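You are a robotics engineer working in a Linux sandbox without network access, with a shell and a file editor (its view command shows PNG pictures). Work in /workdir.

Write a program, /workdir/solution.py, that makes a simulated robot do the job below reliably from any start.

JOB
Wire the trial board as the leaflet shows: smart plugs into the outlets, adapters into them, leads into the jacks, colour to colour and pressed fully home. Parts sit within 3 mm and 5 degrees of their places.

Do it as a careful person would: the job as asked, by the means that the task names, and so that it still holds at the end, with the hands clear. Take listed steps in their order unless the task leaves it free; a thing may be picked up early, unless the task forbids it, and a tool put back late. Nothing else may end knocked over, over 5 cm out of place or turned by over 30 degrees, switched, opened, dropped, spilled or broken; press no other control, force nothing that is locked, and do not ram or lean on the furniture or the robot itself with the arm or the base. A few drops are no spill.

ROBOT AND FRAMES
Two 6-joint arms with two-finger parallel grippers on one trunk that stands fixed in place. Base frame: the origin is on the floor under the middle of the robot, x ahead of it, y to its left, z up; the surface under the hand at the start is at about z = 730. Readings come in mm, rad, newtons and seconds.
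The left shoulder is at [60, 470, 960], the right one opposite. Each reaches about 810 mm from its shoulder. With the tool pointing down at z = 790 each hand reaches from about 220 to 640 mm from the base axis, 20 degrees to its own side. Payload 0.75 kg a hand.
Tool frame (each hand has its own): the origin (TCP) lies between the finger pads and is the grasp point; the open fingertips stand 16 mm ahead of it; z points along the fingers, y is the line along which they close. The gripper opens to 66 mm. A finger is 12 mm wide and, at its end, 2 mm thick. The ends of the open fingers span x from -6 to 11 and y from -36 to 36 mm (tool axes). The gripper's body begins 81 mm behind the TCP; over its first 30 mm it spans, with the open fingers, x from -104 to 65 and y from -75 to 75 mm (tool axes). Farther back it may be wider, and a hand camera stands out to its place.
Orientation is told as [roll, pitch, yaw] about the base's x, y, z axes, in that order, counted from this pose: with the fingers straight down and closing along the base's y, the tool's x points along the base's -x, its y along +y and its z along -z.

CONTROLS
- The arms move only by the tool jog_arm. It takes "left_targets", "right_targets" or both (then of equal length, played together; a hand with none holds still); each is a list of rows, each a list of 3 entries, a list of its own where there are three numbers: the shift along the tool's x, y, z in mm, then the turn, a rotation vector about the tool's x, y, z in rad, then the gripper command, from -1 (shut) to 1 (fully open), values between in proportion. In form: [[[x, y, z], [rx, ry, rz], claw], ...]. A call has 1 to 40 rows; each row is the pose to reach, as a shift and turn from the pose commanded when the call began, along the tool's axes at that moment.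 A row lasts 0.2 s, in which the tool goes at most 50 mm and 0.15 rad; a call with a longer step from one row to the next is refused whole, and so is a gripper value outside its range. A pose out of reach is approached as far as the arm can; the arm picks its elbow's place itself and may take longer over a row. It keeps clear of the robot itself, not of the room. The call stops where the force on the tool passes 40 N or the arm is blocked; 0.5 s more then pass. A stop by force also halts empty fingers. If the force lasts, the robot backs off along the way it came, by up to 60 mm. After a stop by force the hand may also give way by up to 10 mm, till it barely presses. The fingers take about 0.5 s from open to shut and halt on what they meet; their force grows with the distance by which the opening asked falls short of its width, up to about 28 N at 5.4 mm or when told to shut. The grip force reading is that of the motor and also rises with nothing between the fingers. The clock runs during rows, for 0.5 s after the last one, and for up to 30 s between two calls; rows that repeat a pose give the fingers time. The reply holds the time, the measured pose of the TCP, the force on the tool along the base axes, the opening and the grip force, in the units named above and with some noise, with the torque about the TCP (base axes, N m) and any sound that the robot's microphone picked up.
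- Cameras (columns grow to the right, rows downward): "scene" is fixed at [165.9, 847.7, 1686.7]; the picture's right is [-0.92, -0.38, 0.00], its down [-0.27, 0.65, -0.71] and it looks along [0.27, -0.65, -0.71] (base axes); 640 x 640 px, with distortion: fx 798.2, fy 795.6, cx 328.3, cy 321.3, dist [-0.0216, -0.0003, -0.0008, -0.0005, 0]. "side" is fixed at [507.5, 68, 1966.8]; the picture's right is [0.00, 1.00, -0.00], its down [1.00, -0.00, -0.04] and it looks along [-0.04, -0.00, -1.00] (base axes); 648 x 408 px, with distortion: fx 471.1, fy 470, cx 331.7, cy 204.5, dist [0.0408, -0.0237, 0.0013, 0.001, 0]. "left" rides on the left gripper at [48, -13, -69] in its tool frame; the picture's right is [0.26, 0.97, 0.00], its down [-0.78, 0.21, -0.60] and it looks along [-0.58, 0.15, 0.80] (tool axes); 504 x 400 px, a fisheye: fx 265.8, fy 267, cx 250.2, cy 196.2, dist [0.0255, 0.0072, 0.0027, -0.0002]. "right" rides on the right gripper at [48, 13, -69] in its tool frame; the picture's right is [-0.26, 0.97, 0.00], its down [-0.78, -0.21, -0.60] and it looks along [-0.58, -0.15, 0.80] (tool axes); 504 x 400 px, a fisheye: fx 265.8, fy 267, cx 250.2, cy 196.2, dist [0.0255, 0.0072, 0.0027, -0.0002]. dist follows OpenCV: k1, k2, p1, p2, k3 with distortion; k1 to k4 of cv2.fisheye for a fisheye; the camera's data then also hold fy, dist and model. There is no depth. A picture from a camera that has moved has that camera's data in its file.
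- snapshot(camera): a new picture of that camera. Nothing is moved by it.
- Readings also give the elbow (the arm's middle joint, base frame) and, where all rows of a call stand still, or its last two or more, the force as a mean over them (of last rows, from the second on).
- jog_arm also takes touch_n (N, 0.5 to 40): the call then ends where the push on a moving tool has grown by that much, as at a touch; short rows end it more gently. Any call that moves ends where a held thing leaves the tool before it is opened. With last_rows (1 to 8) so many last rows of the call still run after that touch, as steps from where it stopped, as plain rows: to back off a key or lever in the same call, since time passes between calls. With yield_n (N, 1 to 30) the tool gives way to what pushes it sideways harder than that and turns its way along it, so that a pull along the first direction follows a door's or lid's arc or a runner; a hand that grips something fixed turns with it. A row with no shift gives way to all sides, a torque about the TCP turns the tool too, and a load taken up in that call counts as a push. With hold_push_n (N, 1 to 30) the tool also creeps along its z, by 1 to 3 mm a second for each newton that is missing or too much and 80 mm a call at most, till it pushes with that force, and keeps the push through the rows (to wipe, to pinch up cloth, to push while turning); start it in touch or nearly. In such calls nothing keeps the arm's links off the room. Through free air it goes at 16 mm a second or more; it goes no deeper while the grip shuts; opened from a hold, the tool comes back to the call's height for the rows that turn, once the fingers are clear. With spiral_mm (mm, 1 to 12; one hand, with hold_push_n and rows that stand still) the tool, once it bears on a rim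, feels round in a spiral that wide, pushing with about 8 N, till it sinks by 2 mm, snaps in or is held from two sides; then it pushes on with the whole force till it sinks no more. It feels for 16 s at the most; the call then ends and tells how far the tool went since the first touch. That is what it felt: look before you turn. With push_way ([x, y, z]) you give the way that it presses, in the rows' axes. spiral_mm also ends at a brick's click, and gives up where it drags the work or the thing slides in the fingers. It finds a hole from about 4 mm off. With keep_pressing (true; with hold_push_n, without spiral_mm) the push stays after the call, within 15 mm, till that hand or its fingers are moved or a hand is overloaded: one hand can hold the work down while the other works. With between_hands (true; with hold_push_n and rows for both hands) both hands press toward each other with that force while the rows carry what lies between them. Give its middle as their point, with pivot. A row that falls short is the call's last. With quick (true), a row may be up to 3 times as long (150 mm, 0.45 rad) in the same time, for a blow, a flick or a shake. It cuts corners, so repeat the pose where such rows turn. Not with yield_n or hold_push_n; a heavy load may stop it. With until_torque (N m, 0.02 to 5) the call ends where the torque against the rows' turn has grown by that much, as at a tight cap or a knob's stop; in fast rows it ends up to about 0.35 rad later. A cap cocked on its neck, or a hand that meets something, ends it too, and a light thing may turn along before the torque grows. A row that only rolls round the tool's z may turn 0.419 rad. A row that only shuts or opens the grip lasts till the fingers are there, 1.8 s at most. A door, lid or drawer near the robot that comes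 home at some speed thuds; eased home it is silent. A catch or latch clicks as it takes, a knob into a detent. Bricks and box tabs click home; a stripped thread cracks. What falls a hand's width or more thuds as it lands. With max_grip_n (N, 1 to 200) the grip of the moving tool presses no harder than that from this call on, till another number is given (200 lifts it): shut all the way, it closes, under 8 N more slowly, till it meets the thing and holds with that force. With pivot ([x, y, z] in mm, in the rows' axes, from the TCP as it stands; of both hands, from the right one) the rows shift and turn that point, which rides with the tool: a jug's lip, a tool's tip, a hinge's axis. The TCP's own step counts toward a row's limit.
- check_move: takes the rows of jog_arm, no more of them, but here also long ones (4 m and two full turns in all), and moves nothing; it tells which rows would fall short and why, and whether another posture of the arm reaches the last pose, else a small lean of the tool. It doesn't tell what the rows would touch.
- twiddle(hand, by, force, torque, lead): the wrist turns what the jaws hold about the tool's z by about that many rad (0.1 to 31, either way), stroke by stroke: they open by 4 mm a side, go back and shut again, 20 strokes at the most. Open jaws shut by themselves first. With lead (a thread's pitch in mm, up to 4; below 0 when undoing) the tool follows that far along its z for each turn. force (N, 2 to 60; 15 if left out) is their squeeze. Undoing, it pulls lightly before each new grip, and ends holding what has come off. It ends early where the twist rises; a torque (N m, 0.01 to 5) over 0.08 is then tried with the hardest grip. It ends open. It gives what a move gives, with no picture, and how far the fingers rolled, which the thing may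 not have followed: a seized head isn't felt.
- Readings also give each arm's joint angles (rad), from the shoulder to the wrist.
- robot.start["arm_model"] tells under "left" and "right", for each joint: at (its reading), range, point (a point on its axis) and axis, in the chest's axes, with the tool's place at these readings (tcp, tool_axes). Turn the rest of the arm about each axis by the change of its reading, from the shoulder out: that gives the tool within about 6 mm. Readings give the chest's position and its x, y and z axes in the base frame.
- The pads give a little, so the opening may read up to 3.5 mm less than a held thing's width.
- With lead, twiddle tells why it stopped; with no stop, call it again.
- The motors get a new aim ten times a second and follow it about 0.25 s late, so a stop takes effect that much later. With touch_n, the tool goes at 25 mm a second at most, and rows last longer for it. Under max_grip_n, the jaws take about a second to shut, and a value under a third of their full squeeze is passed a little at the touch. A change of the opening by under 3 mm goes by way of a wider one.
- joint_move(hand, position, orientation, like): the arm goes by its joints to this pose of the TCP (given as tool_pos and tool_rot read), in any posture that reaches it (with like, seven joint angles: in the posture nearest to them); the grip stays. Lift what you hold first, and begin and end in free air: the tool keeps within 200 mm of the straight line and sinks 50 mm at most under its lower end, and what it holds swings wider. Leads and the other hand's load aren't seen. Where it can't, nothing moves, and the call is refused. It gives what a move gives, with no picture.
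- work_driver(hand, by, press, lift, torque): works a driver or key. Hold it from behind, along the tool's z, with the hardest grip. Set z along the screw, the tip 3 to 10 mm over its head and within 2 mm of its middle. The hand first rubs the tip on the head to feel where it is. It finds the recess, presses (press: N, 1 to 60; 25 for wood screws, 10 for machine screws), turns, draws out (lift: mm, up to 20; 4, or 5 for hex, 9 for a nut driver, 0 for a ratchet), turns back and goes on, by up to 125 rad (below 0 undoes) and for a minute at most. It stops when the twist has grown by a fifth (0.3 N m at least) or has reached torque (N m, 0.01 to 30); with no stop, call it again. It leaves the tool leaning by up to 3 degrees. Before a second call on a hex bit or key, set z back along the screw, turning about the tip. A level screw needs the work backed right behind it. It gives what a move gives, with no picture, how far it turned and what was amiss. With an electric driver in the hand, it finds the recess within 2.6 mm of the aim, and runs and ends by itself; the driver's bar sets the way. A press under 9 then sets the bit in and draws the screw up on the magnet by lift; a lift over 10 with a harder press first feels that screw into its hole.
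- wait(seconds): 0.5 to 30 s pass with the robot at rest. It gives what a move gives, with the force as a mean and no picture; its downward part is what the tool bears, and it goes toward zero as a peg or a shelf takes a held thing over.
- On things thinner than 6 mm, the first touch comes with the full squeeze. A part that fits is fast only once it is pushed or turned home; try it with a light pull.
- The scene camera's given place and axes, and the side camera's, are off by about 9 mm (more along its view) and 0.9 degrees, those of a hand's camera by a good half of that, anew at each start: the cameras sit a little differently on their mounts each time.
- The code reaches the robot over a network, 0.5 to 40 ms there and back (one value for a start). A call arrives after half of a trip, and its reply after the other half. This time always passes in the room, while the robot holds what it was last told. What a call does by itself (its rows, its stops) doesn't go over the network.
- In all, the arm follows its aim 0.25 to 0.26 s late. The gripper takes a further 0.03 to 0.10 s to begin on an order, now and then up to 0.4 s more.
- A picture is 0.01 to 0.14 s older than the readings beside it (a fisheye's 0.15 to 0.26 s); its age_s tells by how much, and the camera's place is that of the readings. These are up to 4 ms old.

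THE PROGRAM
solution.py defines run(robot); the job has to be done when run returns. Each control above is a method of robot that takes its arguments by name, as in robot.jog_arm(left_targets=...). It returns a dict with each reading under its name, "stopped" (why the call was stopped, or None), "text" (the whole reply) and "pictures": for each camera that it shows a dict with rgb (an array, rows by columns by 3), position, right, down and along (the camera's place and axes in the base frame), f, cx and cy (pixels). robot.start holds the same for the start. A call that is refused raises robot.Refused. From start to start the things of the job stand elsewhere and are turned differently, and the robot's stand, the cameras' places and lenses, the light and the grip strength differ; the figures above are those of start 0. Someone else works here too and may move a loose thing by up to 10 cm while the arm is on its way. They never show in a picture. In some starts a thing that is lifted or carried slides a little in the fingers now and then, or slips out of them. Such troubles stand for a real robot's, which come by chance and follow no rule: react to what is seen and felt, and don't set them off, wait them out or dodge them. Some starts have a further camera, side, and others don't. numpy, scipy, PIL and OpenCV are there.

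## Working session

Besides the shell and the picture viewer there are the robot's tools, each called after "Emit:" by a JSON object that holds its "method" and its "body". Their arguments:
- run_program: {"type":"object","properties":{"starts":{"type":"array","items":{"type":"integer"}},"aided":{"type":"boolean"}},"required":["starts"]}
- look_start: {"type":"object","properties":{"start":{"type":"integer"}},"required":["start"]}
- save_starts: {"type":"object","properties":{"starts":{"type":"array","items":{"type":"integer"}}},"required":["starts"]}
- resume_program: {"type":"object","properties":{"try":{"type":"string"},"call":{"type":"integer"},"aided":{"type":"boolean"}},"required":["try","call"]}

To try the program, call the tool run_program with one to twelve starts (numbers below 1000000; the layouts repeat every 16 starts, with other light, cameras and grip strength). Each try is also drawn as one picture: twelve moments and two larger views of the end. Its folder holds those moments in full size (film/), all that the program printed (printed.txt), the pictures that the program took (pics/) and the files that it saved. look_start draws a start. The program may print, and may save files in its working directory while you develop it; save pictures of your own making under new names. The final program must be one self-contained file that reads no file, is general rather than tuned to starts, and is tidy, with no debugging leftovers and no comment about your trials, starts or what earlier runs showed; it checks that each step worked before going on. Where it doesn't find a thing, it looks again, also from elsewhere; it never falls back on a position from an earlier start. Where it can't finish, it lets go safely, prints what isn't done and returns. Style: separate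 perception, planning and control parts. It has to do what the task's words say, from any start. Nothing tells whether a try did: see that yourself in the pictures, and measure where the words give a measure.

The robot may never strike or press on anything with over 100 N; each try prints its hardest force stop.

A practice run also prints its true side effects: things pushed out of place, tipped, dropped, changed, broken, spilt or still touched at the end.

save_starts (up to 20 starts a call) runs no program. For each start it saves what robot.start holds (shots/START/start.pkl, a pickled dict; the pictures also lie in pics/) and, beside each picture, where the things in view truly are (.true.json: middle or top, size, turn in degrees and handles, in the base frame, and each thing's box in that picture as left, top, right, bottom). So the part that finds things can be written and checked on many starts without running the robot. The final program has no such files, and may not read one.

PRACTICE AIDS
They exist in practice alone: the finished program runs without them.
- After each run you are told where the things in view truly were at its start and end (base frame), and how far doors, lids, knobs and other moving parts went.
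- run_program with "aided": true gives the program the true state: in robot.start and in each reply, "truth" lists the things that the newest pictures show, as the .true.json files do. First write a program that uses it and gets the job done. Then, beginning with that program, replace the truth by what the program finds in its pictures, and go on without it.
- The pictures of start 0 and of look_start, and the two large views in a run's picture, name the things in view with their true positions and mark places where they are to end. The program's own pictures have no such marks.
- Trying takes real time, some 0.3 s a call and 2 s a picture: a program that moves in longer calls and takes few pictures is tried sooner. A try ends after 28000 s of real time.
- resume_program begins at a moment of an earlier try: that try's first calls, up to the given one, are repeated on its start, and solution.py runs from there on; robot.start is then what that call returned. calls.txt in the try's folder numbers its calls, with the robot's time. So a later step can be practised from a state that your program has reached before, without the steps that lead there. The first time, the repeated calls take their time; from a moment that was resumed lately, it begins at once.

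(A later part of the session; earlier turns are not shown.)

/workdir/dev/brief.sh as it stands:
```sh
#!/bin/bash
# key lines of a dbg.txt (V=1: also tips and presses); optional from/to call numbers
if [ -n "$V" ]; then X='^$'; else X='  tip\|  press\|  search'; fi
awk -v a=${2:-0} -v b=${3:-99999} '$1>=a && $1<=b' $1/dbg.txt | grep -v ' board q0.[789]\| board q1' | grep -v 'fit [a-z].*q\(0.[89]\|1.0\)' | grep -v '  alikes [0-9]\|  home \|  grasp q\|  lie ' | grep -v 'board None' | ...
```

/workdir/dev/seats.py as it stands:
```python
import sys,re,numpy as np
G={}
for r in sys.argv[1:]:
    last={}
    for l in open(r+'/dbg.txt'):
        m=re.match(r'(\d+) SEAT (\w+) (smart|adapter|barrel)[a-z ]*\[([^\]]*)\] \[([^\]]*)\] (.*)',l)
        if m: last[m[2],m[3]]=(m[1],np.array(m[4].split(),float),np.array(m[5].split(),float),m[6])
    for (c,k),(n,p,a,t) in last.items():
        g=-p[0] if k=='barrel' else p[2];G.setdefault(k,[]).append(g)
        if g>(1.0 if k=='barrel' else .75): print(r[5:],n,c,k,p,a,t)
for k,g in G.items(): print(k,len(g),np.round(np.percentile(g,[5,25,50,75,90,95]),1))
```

Emit:
{"method": "run_program", "body": {"starts": [111,112,114,115,116,117,118,119,120,121,122,126], "aided": true}}

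```text
start 111: the program ran to its end; ended at 892 s after 565 calls; force stops 3, the hardest at 40 N; side effects: none; picture: runs/020_start111/film.png
truly, at the start (base frame, mm): green smart plug middle [393.0, -275.0, 762.0], turned -65.0 degrees; red smart plug middle [423.0, -338.0, 762.0], turned -65.0 degrees; blue smart plug middle [363.0, -212.0, 762.0], turned -65.0 degrees; green adapter middle [705.0, 368.0, 760.0], turned -94.0 degrees; red adapter middle [699.0, 284.0, 760.0], turned -94.0 degrees; blue adapter middle [693.0, 199.0, 760.0], turned -94.0 degrees; green barrel plug middle [422.0, 388.0, 736.0], turned -94.0 degrees; red barrel plug middle [416.0, 303.0, 736.0], turned -94.0 degrees; blue barrel plug middle [410.0, 219.0, 736.0], turned -94.0 degrees; smart plug holder middle [397.0, -273.0, 740.0], turned -65.0 degrees
truly, at the end (base frame, mm): green smart plug middle [500.0, 95.0, 781.0], turned -90.0 degrees; red smart plug middle [499.0, 30.0, 782.0], turned -90.0 degrees; blue smart plug middle [500.0, -35.0, 781.0], turned -90.0 degrees; green adapter middle [492.0, 95.0, 816.0], turned -90.0 degrees; red adapter middle [491.0, 30.0, 816.0], turned -90.0 degrees; blue adapter middle [492.0, -35.0, 816.0], turned -90.0 degrees; green barrel plug middle [486.0, -144.0, 772.0], turned 89.0 degrees; red barrel plug middle [486.0, -194.0, 772.0], turned 90.0 degrees; blue barrel plug middle [486.0, -94.0, 772.0], turned 90.0 degrees; smart plug holder middle [396.0, -274.0, 740.0], turned -64.0 degrees; red adapter lead middle [428.0, -89.0, 770.0]; blue adapter lead middle [421.0, -56.0, 756.0]
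Done: all nine plugs are seated.

start 112: the program ran to its end; ended at 359 s after 239 calls; force stops 10, the hardest at 40 N; side effects: rig choke adapter is still touched; picture: runs/020_start112/film.png
truly, at the start (base frame, mm): green smart plug middle [631.0, -290.0, 762.0], turned -107.0 degrees; red smart plug middle [611.0, -357.0, 762.0], turned -107.0 degrees; blue smart plug middle [652.0, -223.0, 762.0], turned -107.0 degrees; green adapter middle [655.0, 322.0, 760.0], turned -102.0 degrees; red adapter middle [637.0, 239.0, 760.0], turned -102.0 degrees; blue adapter middle [619.0, 156.0, 760.0], turned -102.0 degrees; green barrel plug middle [379.0, 382.0, 736.0], turned -102.0 degrees; red barrel plug middle [361.0, 299.0, 736.0], turned -102.0 degrees; blue barrel plug middle [343.0, 216.0, 736.0], turned -102.0 degrees; blue adapter lead middle [474.0, 187.0, 735.0]; red adapter lead middle [492.0, 270.0, 735.0]; green adapter lead middle [510.0, 353.0, 735.0]; smart plug holder middle [636.0, -292.0, 740.0], turned -107.0 degrees
truly, at the end (base frame, mm): green smart plug middle [500.0, 95.0, 781.0], turned -90.0 degrees; red smart plug middle [500.0, 30.0, 781.0], turned -90.0 degrees; blue smart plug middle [497.0, -40.0, 795.0], turned -89.0 degrees; green adapter middle [655.0, 322.0, 760.0], turned -102.0 degrees; red adapter middle [637.0, 239.0, 760.0], turned -102.0 degrees; blue adapter middle [481.0, -44.0, 830.0], turned -90.0 degrees; green barrel plug middle [379.0, 382.0, 736.0], turned -102.0 degrees; red barrel plug middle [361.0, 299.0, 736.0], turned -102.0 degrees; blue barrel plug middle [357.0, 180.0, 736.0], turned -163.0 degrees; blue adapter lead middle [404.0, 43.0, 755.0]; smart plug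 holder middle [636.0, -291.0, 740.0], turned -107.0 degrees; green adapter lead middle [510.0, 353.0, 735.0]; red adapter lead middle [492.0, 270.0, 735.0]; adapter holder middle [650.0, 236.0, 740.0], turned -102.0 degrees; leaflet middle [841.0, -102.0, 863.0], turned -92.0 degrees
Not done: blue adapter, red adapter, green adapter, blue barrel plug, red barrel plug, green barrel plug

start 114: the program ran to its end; ended at 930 s after 580 calls; force stops 0; side effects: none; picture: runs/020_start114/film.png
truly, at the start (base frame, mm): green smart plug middle [565.0, -417.0, 762.0], turned -83.0 degrees; red smart plug middle [573.0, -486.0, 762.0], turned -83.0 degrees; blue smart plug middle [557.0, -347.0, 762.0], turned -83.0 degrees; green adapter middle [669.0, 281.0, 760.0], turned -92.0 degrees; red adapter middle [665.0, 196.0, 760.0], turned -92.0 degrees; blue adapter middle [662.0, 111.0, 760.0], turned -92.0 degrees; green barrel plug middle [386.0, 293.0, 736.0], turned -92.0 degrees; red barrel plug middle [382.0, 208.0, 736.0], turned -92.0 degrees; blue barrel plug middle [379.0, 123.0, 736.0], turned -92.0 degrees; red adapter lead middle [517.0, 202.0, 735.0]; blue adapter lead middle [524.0, 150.0, 735.0]; green adapter lead middle [520.0, 287.0, 735.0]; smart plug holder middle [570.0, -416.0, 740.0], turned -83.0 degrees
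truly, at the end (base frame, mm): green smart plug middle [500.0, 95.0, 781.0], turned -90.0 degrees; red smart plug middle [500.0, 30.0, 781.0], turned -90.0 degrees; blue smart plug middle [500.0, -35.0, 781.0], turned -91.0 degrees; green adapter middle [492.0, 95.0, 816.0], turned -90.0 degrees; red adapter middle [492.0, 30.0, 816.0], turned -90.0 degrees; blue adapter middle [492.0, -35.0, 816.0], turned -90.0 degrees; green barrel plug middle [486.0, -144.0, 772.0], turned 90.0 degrees; red barrel plug middle [486.0, -194.0, 772.0], turned 89.0 degrees; blue barrel plug middle [486.0, -94.0, 772.0], turned 90.0 degrees; smart plug holder middle [571.0, -416.0, 740.0], turned -84.0 degrees; red adapter lead middle [429.0, -88.0, 772.0]; blue adapter lead middle [403.0, -59.0, 758.0]
Done: all nine plugs are seated.

start 115: the program ran to its end; ended at 1023 s after 642 calls; force stops 0; side effects: none; picture: runs/020_start115/film.png
truly, at the start (base frame, mm): green smart plug middle [532.0, -394.0, 762.0], turned -87.0 degrees; red smart plug middle [536.0, -463.0, 762.0], turned -87.0 degrees; blue smart plug middle [528.0, -324.0, 762.0], turned -87.0 degrees; green adapter middle [703.0, 450.0, 760.0], turned -70.0 degrees; red adapter middle [731.0, 370.0, 760.0], turned -70.0 degrees; blue adapter middle [760.0, 290.0, 760.0], turned -70.0 degrees; green barrel plug middle [436.0, 355.0, 736.0], turned -70.0 degrees; red barrel plug middle [464.0, 275.0, 736.0], turned -70.0 degrees; blue barrel plug middle [493.0, 195.0, 736.0], turned -70.0 degrees; blue adapter lead middle [620.0, 240.0, 735.0]; red adapter lead middle [591.0, 320.0, 735.0]; smart plug holder middle [537.0, -393.0, 740.0], turned -87.0 degrees
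truly, at the end (base frame, mm): green smart plug middle [500.0, 95.0, 781.0], turned -90.0 degrees; red smart plug middle [500.0, 30.0, 781.0], turned -90.0 degrees; blue smart plug middle [500.0, -35.0, 781.0], turned -90.0 degrees; green adapter middle [492.0, 95.0, 816.0], turned -90.0 degrees; red adapter middle [492.0, 30.0, 816.0], turned -90.0 degrees; blue adapter middle [492.0, -35.0, 816.0], turned -90.0 degrees; green barrel plug middle [486.0, -144.0, 773.0], turned -90.0 degrees; red barrel plug middle [486.0, -194.0, 772.0], turned 89.0 degrees; blue barrel plug middle [486.0, -94.0, 772.0], turned -90.0 degrees; smart plug holder middle [537.0, -393.0, 740.0], turned -87.0 degrees; red adapter lead middle [420.0, -86.0, 771.0]; blue adapter lead middle [421.0, -60.0, 770.0]
Done: all nine plugs are seated.

start 116: the program ran to its end; ended at 1049 s after 653 calls; force stops 3, the hardest at 40 N; side effects: none; picture: runs/020_start116/film.png
truly, at the start (base frame, mm): green smart plug middle [611.0, -352.0, 762.0], turned -60.0 degrees; red smart plug middle [647.0, -412.0, 762.0], turned -60.0 degrees; blue smart plug middle [576.0, -292.0, 762.0], turned -60.0 degrees; green adapter middle [626.0, 337.0, 760.0], turned -97.0 degrees; red adapter middle [616.0, 252.0, 760.0], turned -97.0 degrees; blue adapter middle [605.0, 168.0, 760.0], turned -97.0 degrees; green barrel plug middle [345.0, 372.0, 736.0], turned -97.0 degrees; red barrel plug middle [335.0, 287.0, 736.0], turned -97.0 degrees; blue barrel plug middle [324.0, 203.0, 736.0], turned -97.0 degrees; blue adapter lead middle [458.0, 186.0, 735.0]; red adapter lead middle [468.0, 270.0, 735.0]; green adapter lead middle [479.0, 355.0, 735.0]; adapter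 holder middle [628.0, 251.0, 740.0], turned -97.0 degrees
truly, at the end (base frame, mm): green smart plug middle [500.0, 95.0, 781.0], turned -90.0 degrees; red smart plug middle [499.0, 30.0, 781.0], turned -90.0 degrees; blue smart plug middle [500.0, -35.0, 781.0], turned -90.0 degrees; green adapter middle [492.0, 95.0, 816.0], turned -90.0 degrees; red adapter middle [491.0, 31.0, 816.0], turned -90.0 degrees; blue adapter middle [492.0, -35.0, 816.0], turned -90.0 degrees; green barrel plug middle [486.0, -144.0, 772.0], turned 90.0 degrees; red barrel plug middle [486.0, -194.0, 772.0], turned 90.0 degrees; blue barrel plug middle [486.0, -94.0, 772.0], turned 90.0 degrees; smart plug holder middle [614.0, -350.0, 740.0], turned -59.0 degrees; adapter holder middle [628.0, 251.0, 740.0], turned -97.0 degrees; red adapter lead middle [427.0, -88.0, 770.0]; blue adapter lead middle [423.0, -56.0, 757.0]
Done: all nine plugs are seated.

start 117: the program ran to its end; ended at 902 s after 564 calls; force stops 0; side effects: none; picture: runs/020_start117/film.png
truly, at the start (base frame, mm): green smart plug middle [406.0, -350.0, 762.0], turned -82.0 degrees; red smart plug middle [416.0, -420.0, 762.0], turned -82.0 degrees; blue smart plug middle [397.0, -281.0, 762.0], turned -82.0 degrees; green adapter middle [662.0, 344.0, 760.0], turned -94.0 degrees; red adapter middle [656.0, 259.0, 760.0], turned -94.0 degrees; blue adapter middle [650.0, 174.0, 760.0], turned -94.0 degrees; green barrel plug middle [379.0, 363.0, 736.0], turned -94.0 degrees; red barrel plug middle [373.0, 278.0, 736.0], turned -94.0 degrees; blue barrel plug middle [368.0, 193.0, 736.0], turned -94.0 degrees; smart plug holder middle [411.0, -350.0, 740.0], turned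 -82.0 degrees; blue adapter lead middle [502.0, 184.0, 735.0]
truly, at the end (base frame, mm): green smart plug middle [500.0, 95.0, 781.0], turned -91.0 degrees; red smart plug middle [500.0, 30.0, 781.0], turned -90.0 degrees; blue smart plug middle [500.0, -35.0, 781.0], turned -90.0 degrees; green adapter middle [492.0, 95.0, 816.0], turned -90.0 degrees; red adapter middle [492.0, 31.0, 816.0], turned -90.0 degrees; blue adapter middle [492.0, -35.0, 816.0], turned -90.0 degrees; green barrel plug middle [486.0, -144.0, 772.0], turned 90.0 degrees; red barrel plug middle [486.0, -194.0, 772.0], turned 89.0 degrees; blue barrel plug middle [486.0, -94.0, 772.0], turned 90.0 degrees; smart plug holder middle [411.0, -350.0, 740.0], turned -82.0 degrees; red adapter lead middle [432.0, -87.0, 772.0]; adapter holder middle [668.0, 259.0, 740.0], turned -94.0 degrees; blue adapter lead middle [421.0, -59.0, 757.0]
Done: all nine plugs are seated.

start 118: the program ran to its end; ended at 1109 s after 651 calls; force stops 1, the hardest at 40 N; side effects: none; picture: runs/020_start118/film.png
truly, at the start (base frame, mm): green smart plug middle [588.0, -373.0, 762.0], turned -72.0 degrees; red smart plug middle [610.0, -439.0, 762.0], turned -72.0 degrees; blue smart plug middle [566.0, -306.0, 762.0], turned -72.0 degrees; green adapter middle [651.0, 334.0, 760.0], turned -101.0 degrees; red adapter middle [634.0, 250.0, 760.0], turned -101.0 degrees; blue adapter middle [618.0, 167.0, 760.0], turned -101.0 degrees; green barrel plug middle [373.0, 389.0, 736.0], turned -101.0 degrees; red barrel plug middle [357.0, 305.0, 736.0], turned -101.0 degrees; blue barrel plug middle [340.0, 222.0, 736.0], turned -101.0 degrees; smart plug holder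 middle [593.0, -371.0, 740.0], turned -72.0 degrees; blue adapter lead middle [472.0, 195.0, 735.0]; red adapter lead middle [488.0, 279.0, 735.0]; green adapter lead middle [505.0, 362.0, 735.0]
truly, at the end (base frame, mm): green smart plug middle [500.0, 95.0, 781.0], turned -90.0 degrees; red smart plug middle [500.0, 30.0, 781.0], turned -90.0 degrees; blue smart plug middle [500.0, -35.0, 781.0], turned -90.0 degrees; green adapter middle [492.0, 95.0, 816.0], turned -90.0 degrees; red adapter middle [492.0, 30.0, 816.0], turned -90.0 degrees; blue adapter middle [492.0, -35.0, 816.0], turned -90.0 degrees; green barrel plug middle [486.0, -144.0, 772.0], turned 90.0 degrees; red barrel plug middle [486.0, -194.0, 772.0], turned 90.0 degrees; blue barrel plug middle [486.0, -94.0, 772.0], turned 90.0 degrees; smart plug holder middle [593.0, -371.0, 740.0], turned -72.0 degrees; red adapter lead middle [430.0, -88.0, 772.0]; adapter holder middle [645.0, 247.0, 740.0], turned -101.0 degrees; blue adapter lead middle [420.0, -59.0, 757.0]
Done: all nine plugs are seated.

start 119: the program ran to its end; ended at 1198 s after 728 calls; force stops 2, the hardest at 40 N; side effects: none; picture: runs/020_start119/film.png
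truly, at the start (base frame, mm): green smart plug middle [372.0, -369.0, 762.0], turned -104.0 degrees; red smart plug middle [355.0, -437.0, 762.0], turned -104.0 degrees; blue smart plug middle [388.0, -301.0, 762.0], turned -104.0 degrees; green adapter middle [670.0, 450.0, 760.0], turned -68.0 degrees; red adapter middle [703.0, 371.0, 760.0], turned -68.0 degrees; blue adapter middle [735.0, 293.0, 760.0], turned -68.0 degrees; green barrel plug middle [408.0, 342.0, 736.0], turned -68.0 degrees; red barrel plug middle [441.0, 263.0, 736.0], turned -68.0 degrees; blue barrel plug middle [473.0, 184.0, 736.0], turned -68.0 degrees; smart plug holder middle [377.0, -370.0, 740.0], turned -104.0 degrees; blue adapter lead middle [598.0, 235.0, 735.0]; red adapter lead middle [565.0, 314.0, 735.0]
truly, at the end (base frame, mm): green smart plug middle [500.0, 95.0, 781.0], turned -90.0 degrees; red smart plug middle [500.0, 30.0, 781.0], turned -89.0 degrees; blue smart plug middle [500.0, -35.0, 781.0], turned -90.0 degrees; green adapter middle [492.0, 95.0, 816.0], turned -90.0 degrees; red adapter middle [492.0, 30.0, 816.0], turned -90.0 degrees; blue adapter middle [492.0, -35.0, 816.0], turned -90.0 degrees; green barrel plug middle [486.0, -144.0, 771.0], turned -91.0 degrees; red barrel plug middle [486.0, -194.0, 772.0], turned 90.0 degrees; blue barrel plug middle [486.0, -94.0, 772.0], turned 90.0 degrees; smart plug holder middle [376.0, -370.0, 740.0], turned -104.0 degrees; red adapter lead middle [426.0, -97.0, 769.0]; blue adapter lead middle [432.0, -49.0, 767.0]
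Done: all nine plugs are seated.

start 120: the program ran to its end; ended at 953 s after 576 calls; force stops 1, the hardest at 40 N; side effects: none; picture: runs/020_start120/film.png
truly, at the start (base frame, mm): green smart plug middle [386.0, -395.0, 762.0], turned -113.0 degrees; red smart plug middle [359.0, -460.0, 762.0], turned -113.0 degrees; blue smart plug middle [413.0, -331.0, 762.0], turned -113.0 degrees; green adapter middle [748.0, 368.0, 760.0], turned -96.0 degrees; red adapter middle [738.0, 283.0, 760.0], turned -96.0 degrees; blue adapter middle [729.0, 199.0, 760.0], turned -96.0 degrees; green barrel plug middle [466.0, 399.0, 736.0], turned -96.0 degrees; red barrel plug middle [457.0, 315.0, 736.0], turned -96.0 degrees; blue barrel plug middle [447.0, 230.0, 736.0], turned -96.0 degrees; blue adapter lead middle [581.0, 215.0, 735.0]; red adapter lead middle [590.0, 299.0, 735.0]; green adapter lead middle [600.0, 384.0, 735.0]
truly, at the end (base frame, mm): green smart plug middle [500.0, 95.0, 781.0], turned -90.0 degrees; red smart plug middle [500.0, 30.0, 781.0], turned -90.0 degrees; blue smart plug middle [500.0, -35.0, 781.0], turned -90.0 degrees; green adapter middle [492.0, 95.0, 816.0], turned -90.0 degrees; red adapter middle [491.0, 30.0, 816.0], turned -90.0 degrees; blue adapter middle [492.0, -35.0, 816.0], turned -90.0 degrees; green barrel plug middle [486.0, -144.0, 772.0], turned 89.0 degrees; red barrel plug middle [486.0, -194.0, 772.0], turned 89.0 degrees; blue barrel plug middle [486.0, -94.0, 772.0], turned 90.0 degrees; smart plug holder middle [391.0, -397.0, 740.0], turned -113.0 degrees; red adapter lead middle [428.0, -88.0, 770.0]; blue adapter lead middle [424.0, -54.0, 756.0]
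Done: all nine plugs are seated.

start 121: the program ran to its end; ended at 1271 s after 681 calls; force stops 18, the hardest at 44 N; side effects: none; picture: runs/020_start121/film.png
truly, at the start (base frame, mm): green smart plug middle [446.0, -362.0, 762.0], turned -59.0 degrees; red smart plug middle [482.0, -422.0, 762.0], turned -59.0 degrees; blue smart plug middle [410.0, -302.0, 762.0], turned -59.0 degrees; green adapter middle [647.0, 259.0, 760.0], turned -94.0 degrees; red adapter middle [641.0, 175.0, 760.0], turned -94.0 degrees; blue adapter middle [636.0, 90.0, 760.0], turned -94.0 degrees; green barrel plug middle [364.0, 278.0, 736.0], turned -94.0 degrees; red barrel plug middle [359.0, 193.0, 736.0], turned -94.0 degrees; blue barrel plug middle [353.0, 108.0, 736.0], turned -94.0 degrees; red adapter lead middle [493.0, 184.0, 735.0]; blue adapter lead middle [512.0, 149.0, 737.0]; green adapter lead middle [498.0, 269.0, 735.0]; smart plug holder middle [450.0, -359.0, 740.0], turned -59.0 degrees; adapter holder middle [654.0, 174.0, 740.0], turned -94.0 degrees; leaflet middle [739.0, -187.0, 863.0], turned -85.0 degrees
truly, at the end (base frame, mm): green smart plug middle [500.0, 96.0, 782.0], turned -90.0 degrees; red smart plug middle [439.0, 152.0, 748.0], turned 100.0 degrees; blue smart plug middle [500.0, -35.0, 781.0], turned -90.0 degrees; green adapter middle [646.0, 260.0, 760.0], turned -95.0 degrees; red adapter middle [427.0, 186.0, 748.0], turned 47.0 degrees; blue adapter middle [491.0, -35.0, 816.0], turned -90.0 degrees; green barrel plug middle [364.0, 278.0, 736.0], turned -94.0 degrees; red barrel plug middle [385.0, 37.0, 736.0], turned -171.0 degrees; blue barrel plug middle [317.0, -180.0, 736.0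], turned -7.0 degrees; smart plug holder middle [450.0, -360.0, 740.0], turned -59.0 degrees; green adapter lead middle [498.0, 269.0, 735.0]; blue adapter lead middle [406.0, -46.0, 765.0]; red adapter lead middle [402.0, 41.0, 755.0]
Not done: red adapter, green adapter, blue barrel plug, red barrel plug, green barrel plug

start 122: the program ran to its end; ended at 1024 s after 587 calls; force stops 0; side effects: none; picture: runs/020_start122/film.png
truly, at the start (base frame, mm): green smart plug middle [549.0, -341.0, 762.0], turned -127.0 degrees; red smart plug middle [507.0, -397.0, 762.0], turned -127.0 degrees; blue smart plug middle [592.0, -286.0, 762.0], turned -127.0 degrees; green adapter middle [596.0, 350.0, 760.0], turned -72.0 degrees; red adapter middle [622.0, 269.0, 760.0], turned -72.0 degrees; blue adapter middle [648.0, 188.0, 760.0], turned -72.0 degrees; green barrel plug middle [326.0, 263.0, 736.0], turned -72.0 degrees; red barrel plug middle [352.0, 182.0, 736.0], turned -72.0 degrees; blue barrel plug middle [378.0, 102.0, 736.0], turned -72.0 degrees; blue adapter lead middle [503.0, 166.0, 735.0]; red adapter lead middle [480.0, 223.0, 735.0]; green adapter lead middle [454.0, 304.0, 735.0]; adapter holder middle [634.0, 273.0, 740.0], turned -72.0 degrees; smart plug holder middle [553.0, -344.0, 740.0], turned -127.0 degrees
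truly, at the end (base frame, mm): green smart plug middle [500.0, 95.0, 781.0], turned -90.0 degrees; red smart plug middle [500.0, 30.0, 781.0], turned -90.0 degrees; blue smart plug middle [500.0, -35.0, 781.0], turned -90.0 degrees; green adapter middle [492.0, 95.0, 816.0], turned -90.0 degrees; red adapter middle [492.0, 30.0, 816.0], turned -90.0 degrees; blue adapter middle [492.0, -35.0, 816.0], turned -90.0 degrees; green barrel plug middle [486.0, -144.0, 772.0], turned 90.0 degrees; red barrel plug middle [486.0, -194.0, 772.0], turned -155.0 degrees; blue barrel plug middle [486.0, -94.0, 771.0], turned -90.0 degrees; smart plug holder middle [553.0, -344.0, 740.0], turned -127.0 degrees; red adapter lead middle [431.0, -89.0, 777.0]; adapter holder middle [634.0, 272.0, 740.0], turned -72.0 degrees; blue adapter lead middle [441.0, -38.0, 784.0]
Done: all nine plugs are seated.

start 126: the program ran to its end; ended at 1036 s after 626 calls; force stops 3, the hardest at 40 N; side effects: none; picture: runs/020_start126/film.png
truly, at the start (base frame, mm): green smart plug middle [559.0, -352.0, 762.0], turned -123.0 degrees; red smart plug middle [521.0, -411.0, 762.0], turned -123.0 degrees; blue smart plug middle [597.0, -293.0, 762.0], turned -123.0 degrees; green adapter middle [644.0, 384.0, 760.0], turned -95.0 degrees; red adapter middle [637.0, 300.0, 760.0], turned -95.0 degrees; blue adapter middle [631.0, 215.0, 760.0], turned -95.0 degrees; green barrel plug middle [362.0, 407.0, 736.0], turned -95.0 degrees; red barrel plug middle [355.0, 322.0, 736.0], turned -95.0 degrees; blue barrel plug middle [348.0, 237.0, 736.0], turned -95.0 degrees; blue adapter lead middle [482.0, 226.0, 735.0]; red adapter lead middle [489.0,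 311.0, 735.0]; smart plug holder middle [563.0, -355.0, 740.0], turned -123.0 degrees; green adapter lead middle [496.0, 396.0, 735.0]; adapter holder middle [650.0, 299.0, 740.0], turned -95.0 degrees
truly, at the end (base frame, mm): green smart plug middle [500.0, 95.0, 781.0], turned -90.0 degrees; red smart plug middle [500.0, 30.0, 781.0], turned -90.0 degrees; blue smart plug middle [500.0, -35.0, 781.0], turned -90.0 degrees; green adapter middle [492.0, 95.0, 816.0], turned -90.0 degrees; red adapter middle [492.0, 30.0, 816.0], turned -90.0 degrees; blue adapter middle [492.0, -35.0, 816.0], turned -90.0 degrees; green barrel plug middle [486.0, -144.0, 772.0], turned 90.0 degrees; red barrel plug middle [486.0, -194.0, 772.0], turned 90.0 degrees; blue barrel plug middle [486.0, -94.0, 772.0], turned 90.0 degrees; smart plug holder middle [562.0, -356.0, 740.0], turned -123.0 degrees; red adapter lead middle [430.0, -87.0, 772.0]; adapter holder middle [649.0, 298.0, 740.0], turned -95.0 degrees; blue adapter lead middle [418.0, -57.0, 757.0]
Done: all nine plugs are seated.
```

```bash
cd /workdir; dev/brief.sh runs/020_start112 130 | head -60; echo ======; dev/brief.sh runs/020_start121 130 | grep -v 'fit \|alikes' | head -120 | cut -c1-110
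```

```text
159 SEAT greenS [-0.2 0.1 0.2] [0.1 0.3 0.3] seated snapped
159 PICK blueA left at [630.7 156.1 751.2] y-12 pitch 30
170 PUT_DOWN [289. 45.4 743.7] y-80 up[-0.7 0 0.7] gap 30.2
176 PICK blueA right at [288.8 41.2 744.8] y-80 up[-0.7 0 0.7] pitch 30
185 INSERT blueA right gap 30.0 grasp [-0.4 -29.6 0.5]
213 SEAT blueA [-0.4 0.2 0.2] [0.1 0.4 0.1] seated snapped
213 FORCED
213 PICK blueA right at [505.3 -31.8 807.7] y0 pitch 30
220 UNPLUG 
223 PRINT stopped in row 2 (right hand): 40 N 
224 PRINT a pose is out of the right arm's reach
225 LAY_ASIDE 
226 PRINT stopped in row 3 (right hand): 40 N 
226 PRINT a pose is out of the right arm's reach
227 LAY_ASIDE 
228 PRINT stopped in row 3 (right hand): 40 N 
228 PRINT a pose is out of the right arm's reach
229 LAY_ASIDE 
230 PRINT stopped in row 3 (right hand): 40 N 
230 PRINT a pose is out of the right arm's reach
231 LAY_ASIDE 
232 PRINT stopped in row 3 (right hand): 40 N 
232 PRINT a pose is out of the right arm's reach
233 LAY_ASIDE 
234 PRINT stopped in row 3 (right hand): 40 N 
234 PRINT a pose is out of the right arm's reach
235 LAY_ASIDE 
236 PRINT stopped in row 3 (right hand): 40 N 
236 LAY_ASIDE 
237 PRINT stopped in row 3 (right hand): 40 N 
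237 LAY_ASIDE 
238 PRINT stopped in row 3 (right hand): 40 N 
239 PRINT stopped in row 3 (right hand): 40 N 
239 PRINT Not done: blueA, red adapter, green adapter, blueB, red barrel plug, green barrel plug
======
159 SEAT greenS [0 0 -0.1] [-0.2 0.3 -0.1] seated snapped
159 PICK blueA left at [641.8 93. 750.8] y-3 pitch 38
169 DROP blueA [525.6 195.4 858.8]
171 PRINT dropped
174 LOCATE blueA
176 PICK blueA left at [526.7 206.8 749.3] y-24 up[0 -1. -0.1] pitch 90*
181 PRINT a pose is out of the left arm's reach
181 PICK blueA left at [526.5 240.8 745.5] y156 up[0 -1. 0.1] pitch 90*
183 PRINT the blueA has moved
183 LOCATE blueA
185 PICK blueA left at [527.8 207.6 747.] y-24 up[0 -1. -0.1] pitch 90*
195 PUT_DOWN [272.9 -5. 745.5] y-100 up[0 -1. 0.] gap 32.2
201 PICK blueA left at [273. -3.2 749.1] y-101 up[0 -1. -0.1] pitch 90*
209 PUT_DOWN [340 -5.5 750.] y160 up[-1. 0 0.] gap 32.1
215 PRINT the blueA has toppled
215 LOCATE blueA
218 PICK blueA left at [328.6 -9.2 749.1] y-119 up[-1. 0 -0.] pitch 75*
227 PUT_DOWN [361. 5.4 743.7] y-100 up[-0.7 0 0.7] gap 29.8
233 PICK blueA right at [362.8 5.5 745.4] y-100 up[-0.7 0 0.7] pitch 23
243 INSERT blueA right gap 30.1 grasp [0.1 -22.4 0.1]
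273 SEAT blueA [-0.3 -0.1 0.5] [0.6 -0.2 0.1] seated snapped
273 LOCATE blueB
275 PICK blueB right at [324.5 104.1 737.1] y-164 pitch -30*
284 PUT_DOWN [302.3 -213.2 736.3] y-80 gap 12.3
290 LOCATE redA
293 PICK redA left at [645. 174.4 750.9] y3 pitch 30
304 INSERT redA left gap 30.0 grasp [-0.2 -29.5 0.1]
330 SEAT redA [-0.3 0.3 0.1] [-0.5 0.4 -0.3] seated snapped
330 FORCED
330 PICK redA left at [497.6 30.5 807.6] y-0 pitch 30
338 UNPLUG 
341 PRINT stopped in row 2 (left hand): 40 N 
346 INSERT redA left gap 31.5 grasp [1.5 -23.2 0.]
348 SLID q0.77 [6.2 -2.7 -7.2] [-7.9 -23.2 -2.5]
348 PRINT a pose is out of the left arm's reach
349 LAY_ASIDE 
351 PRINT stopped in row 9 (left hand): 40 N 
351 PUT_DOWN [282.9 -52.3 745.7] y-120 up[0.5 0 0.9] gap 30.2
354 SLID q0.59 [-1. 0.8 3.3] [6.8 4.8 -0.]
358 PRINT the redA is not where it was
358 LOCATE redA
370 PICK redA left at [289.3 -57.2 775.1] y-108 up[0.4 0 0.9] pitch 23
375 PRINT the redA is not where it was
375 LOCATE redA
385 PICK redA left at [296.1 -57.2 765.6] y-107 up[0.4 0 0.9] pitch 23
387 PRINT the redA is not where it was
387 LOCATE redA
397 PICK redA left at [296. -57.5 765.8] y-107 up[0.4 0 0.9] pitch 23
401 PRINT the redA is not where it was
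401 LOCATE redA
411 PICK redA left at [296. -57.3 765.1] y-107 up[0.4 0 0.9] pitch 15*
419 PUT_DOWN [291. 85.4 743.7] y-100 up[-0.7 0 0.7] gap 30.0
421 SLID q0.87 [6.5 -0.2 12.8] [0.1 -46.9 -0.5]
421 PRINT a pose is out of the left arm's reach
422 LAY_ASIDE 
425 PRINT stopped in row 9 (left hand): 40 N 
425 PUT_DOWN [287.5 26. 745.7] y-100 up[0.5 0 0.9] gap 30.1
428 SLID q0.86 [1.3 0 2.1] [-1.3 -5.3 -0.1]
430 PRINT the left arm fell short
431 LOCATE redA
443 PICK redA left at [298.7 13.2 779.5] y-95 up[0.4 0 0.9] pitch -30
452 PUT_DOWN [287.5 26. 745.7] y-100 up[0.5 0 0.9] gap 30.1
455 PRINT stopped in row 9 (left hand): 40 N 
456 PUT_DOWN [287.5 26. 745.7] y-100 up[0.5 0 0.9] gap 30.1
460 PRINT stopped in row 11 (left hand): 40 N 
461 LAY_ASIDE 
466 PRINT the left arm fell short
466 LOCATE redA
510 PICK redA left at [294.1 41.2 786.4] y-101 up[0.7 0 -0.7] pitch -165*
513 PRINT the redA is not where it was
513 LOCATE redA
556 PICK redA left at [293.5 42. 785.9] y-100 up[0.7 0 -0.7] pitch -165*
559 PRINT the redA is not where it was
559 LOCATE redA
581 PICK redA left at [298. 22. 750.5] y-99 pitch 38
583 PRINT the redA is not where it was
583 LOCATE redA
594 PICK redA left at [303.2 44.2 781.4] y-113 up[0.9 0 0.5] pitch -38
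604 PUT_DOWN [409.2 120 745.7] y0 up[0.5 0 0.9] gap 30.1
607 PRINT stopped in row 9 (left hand): 42 N 
611 PUT_DOWN [409.2 120 745.7] y0 up[0.5 0 0.9] gap 30.3
614 PRINT stopped in row 8 (left hand): 44 N 
615 LAY_ASIDE 
619 PRINT stopped in row 11 (left hand): 40 N 
622 PUT_DOWN [409.2 120 745.7] y0 up[0.5 0 0.9] gap 30.1
625 PRINT stopped in row 9 (left hand): 43 N 
626 LAY_ASIDE 
630 PRINT stopped in row 11 (left hand): 40 N 
633 PUT_DOWN [409.2 120 745.7] y0 up[0.5 0 0.9] gap 30.4
636 PRINT stopped in row 7 (left hand): 40 N 
637 LAY_ASIDE 
641 PRINT stopped in row 11 (left hand): 40 N 
644 PUT_DOWN [409.2 120 745.7] y0 up[0.5 0 0.9] gap 30.4
647 PRINT stopped in row 9 (left hand): 40 N 
648 LAY_ASIDE 
652 PRINT stopped in row 11 (left hand): 40 N 
655 PUT_DOWN [409.2 120 745.7] y0 up[0.5 0 0.9] gap 30.4
658 PRINT stopped in row 9 (left hand): 40 N 
659 LAY_ASIDE 
663 PRINT stopped in row 11 (left hand): 40 N 
666 PUT_DOWN [409.2 120 745.7] y0 up[0.5 0 0.9] gap 30.2
669 PRINT stopped in row 9 (left hand): 41 N 
670 LAY_ASIDE 
674 PRINT stopped in row 11 (left hand): 40 N 
674 LAY_ASIDE 
679 PRINT the left arm fell short
681 PRINT Not done: redA, green adapter, blueB, red barrel plug, green barrel plug
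```

```bash
cd /workdir; for r in runs/020_*; do n=$(grep -m1 UNPLUG $r/dbg.txt | cut -d' ' -f1); echo "== $r"; V=1 dev/brief.sh $r $n $((n+12)) | head -7 | cut -c1-110; done; python3 dev/seats.py runs/020_* | grep -v barrel.*seated
```

```text
== runs/020_start111
321 UNPLUG 
324 INSERT redA left gap 30.1 grasp [0.6 -20.8 -0.3]
326 tip [1.2 -2.5] d 21.0 rot [-0.6 -0.4 -0.2] F [-2.8 1.9 3.5] snaps 3
330 tip [2.2 -0.9] d 5.3 rot [-0.1 -0.2 -0.1] F [-16.6 19.5 0.] snaps 3
== runs/020_start112
220 UNPLUG 
223 PRINT stopped in row 2 (right hand): 40 N 
224 PRINT a pose is out of the right arm's reach
225 LAY_ASIDE 
226 PRINT stopped in row 3 (right hand): 40 N 
226 PRINT a pose is out of the right arm's reach
227 LAY_ASIDE 
== runs/020_start114
327 UNPLUG 
330 INSERT redA left gap 30.0 grasp [1.6 -19.2 0.]
332 tip [0.3 -0.4] d 18.7 rot [-0.4 -0.3 0.2] F [4.8 -6.7 4.9] snaps 3
336 tip [-2.2 2.] d 1.8 rot [0.3 0.3 -0.3] F [8.2 -10.2 2.8] snaps 3
== runs/020_start115
346 UNPLUG 
349 INSERT redA left gap 30.3 grasp [2.6 -16.6 0.3]
351 tip [0 0.4] d 17.5 rot [-0.1 -0.1 -0.4] F [1.7 -2.5 2.9] snaps 3
355 tip [-3.5 0.4] d 1.0 rot [0.4 0.5 0.] F [8. -9.7 6.3] snaps 3
== runs/020_start116
436 UNPLUG 
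439 PRINT stopped in row 3 (left hand): 40 N 
444 INSERT greenA left gap 30.2 grasp [1.8 -6.7 0.2]
446 SLID q0.94 [6.5 0.2 -1.5] [1.1 -23.6 -0.]
446 tip [12.5 1.3] d 16.9 rot [1.4 -23.9 0.2] F [3.2 -3.3 4.8] snaps 4
446 PRINT a pose is out of the left arm's reach
447 LAY_ASIDE 
== runs/020_start117
413 UNPLUG 
416 INSERT greenA left gap 30.1 grasp [-0.3 -13.4 -0.3]
418 tip [1.6 -0.5] d 19.5 rot [0 -0.3 -0.] F [2.9 -2.9 3.8] snaps 4
422 tip [-1.8 1.4] d 0.7 rot [0.3 0 0.1] F [8.5 -8.2 3.4] snaps 4
== runs/020_start118
466 UNPLUG 
469 PRINT stopped in row 3 (left hand): 40 N 
474 INSERT greenA left gap 30.1 grasp [1.5 -5.6 0.3]
476 fit greenA q0.74 n150 sup0.46 x3 d [0.1 -2.4 3.2] [-0.6 -17.6 1.] z841 roll-1
476 SLID q0.74 [0.1 -2.4 3.2] [-0.6 -17.6 1.]
476 board+ q0.87 n381 s3
476 tip [4.6 -1.7] d 20.9 rot [-1.3 -17.4 1.3] F [2.5 -3.2 3.5] snaps 4
== runs/020_start119
261 UNPLUG 
264 PRINT stopped in row 2 (right hand): 40 N 
265 PRINT a pose is out of the right arm's reach
266 LAY_ASIDE 
271 LOCATE blueA
== runs/020_start120
341 UNPLUG 
344 INSERT redA left gap 30.1 grasp [0.4 -21.1 -0.2]
346 tip [-2.3 4.3] d 11.7 rot [0.8 0.3 0.2] F [-11.9 14.1 0.5] snaps 3
350 tip [-1.2 -0.6] d 3.2 rot [0.3 0.2 -0.1] F [1. -1.2 2.5] snaps 3
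== runs/020_start121
338 UNPLUG 
341 PRINT stopped in row 2 (left hand): 40 N 
346 INSERT redA left gap 31.5 grasp [1.5 -23.2 0.]
348 fit redA q0.77 n206 sup0.42 x3 d [6.2 -2.7 -7.2] [-7.9 -23.2 -2.5] z829 roll-7
348 SLID q0.77 [6.2 -2.7 -7.2] [-7.9 -23.2 -2.5]
348 tip [10.8 -3.7] d 9.3 rot [-7.5 -22.9 -2.6] F [3.5 -4.2 4.5] snaps 3
348 PRINT a pose is out of the left arm's reach
== runs/020_start122
449 UNPLUG 
452 INSERT greenA left gap 30.4 grasp [1.8 -7.3 0.2]
454 board+ q0.82 n381 s3
454 tip [1. -0.8] d 18.5 rot [-0.8 0.2 0.3] F [4. -3.2 3.6] snaps 4
458 board+ q0.83 n396 s0
458 tip [0 -0.2] d 2.5 rot [0.2 -0.1 -0.1] F [4.8 -3.6 6.3] snaps 4
460 board+ q0.82 n335 s0
== runs/020_start126
218 UNPLUG 
221 PRINT stopped in row 2 (right hand): 40 N 
222 PRINT a pose is out of the right arm's reach
223 LAY_ASIDE 
227 PRINT stopped in row 12 (right hand): 40 N 
227 INSERT blueA right gap 30.4 grasp [-1.5 -23.1 0.]
230 SLID q0.85 [1.8 0.3 0.8] [-2. -7. 0.2]
020_start111 356 red adapter [-0.7  0.3  1.2] [-0.4 -1.7 -0.1] seated snapped
020_start116 372 red adapter [-0.8  0.7  0.9] [-0.8 -0.8 -0.4] seated snapped
020_start120 379 red adapter [-0.4 -0.1  1. ] [-0.3 -0.6 -0.3] seated snapped
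020_start120 476 green adapter [-0.4 -0.   1.1] [-0.3 -0.2  0.1] seated snapped
020_start122 470 green adapter [ 0.4 -0.7  1.1] [ 0.2 -0.7  0.2] seated snapped
smart 36 [-0.1  0.   0.2  0.3  0.4  0.4]
adapter 33 [-0.   0.2  0.3  0.6  1.   1.1]
barrel 30 [0.3 0.8 0.9 1.  1.3 1.4]
```

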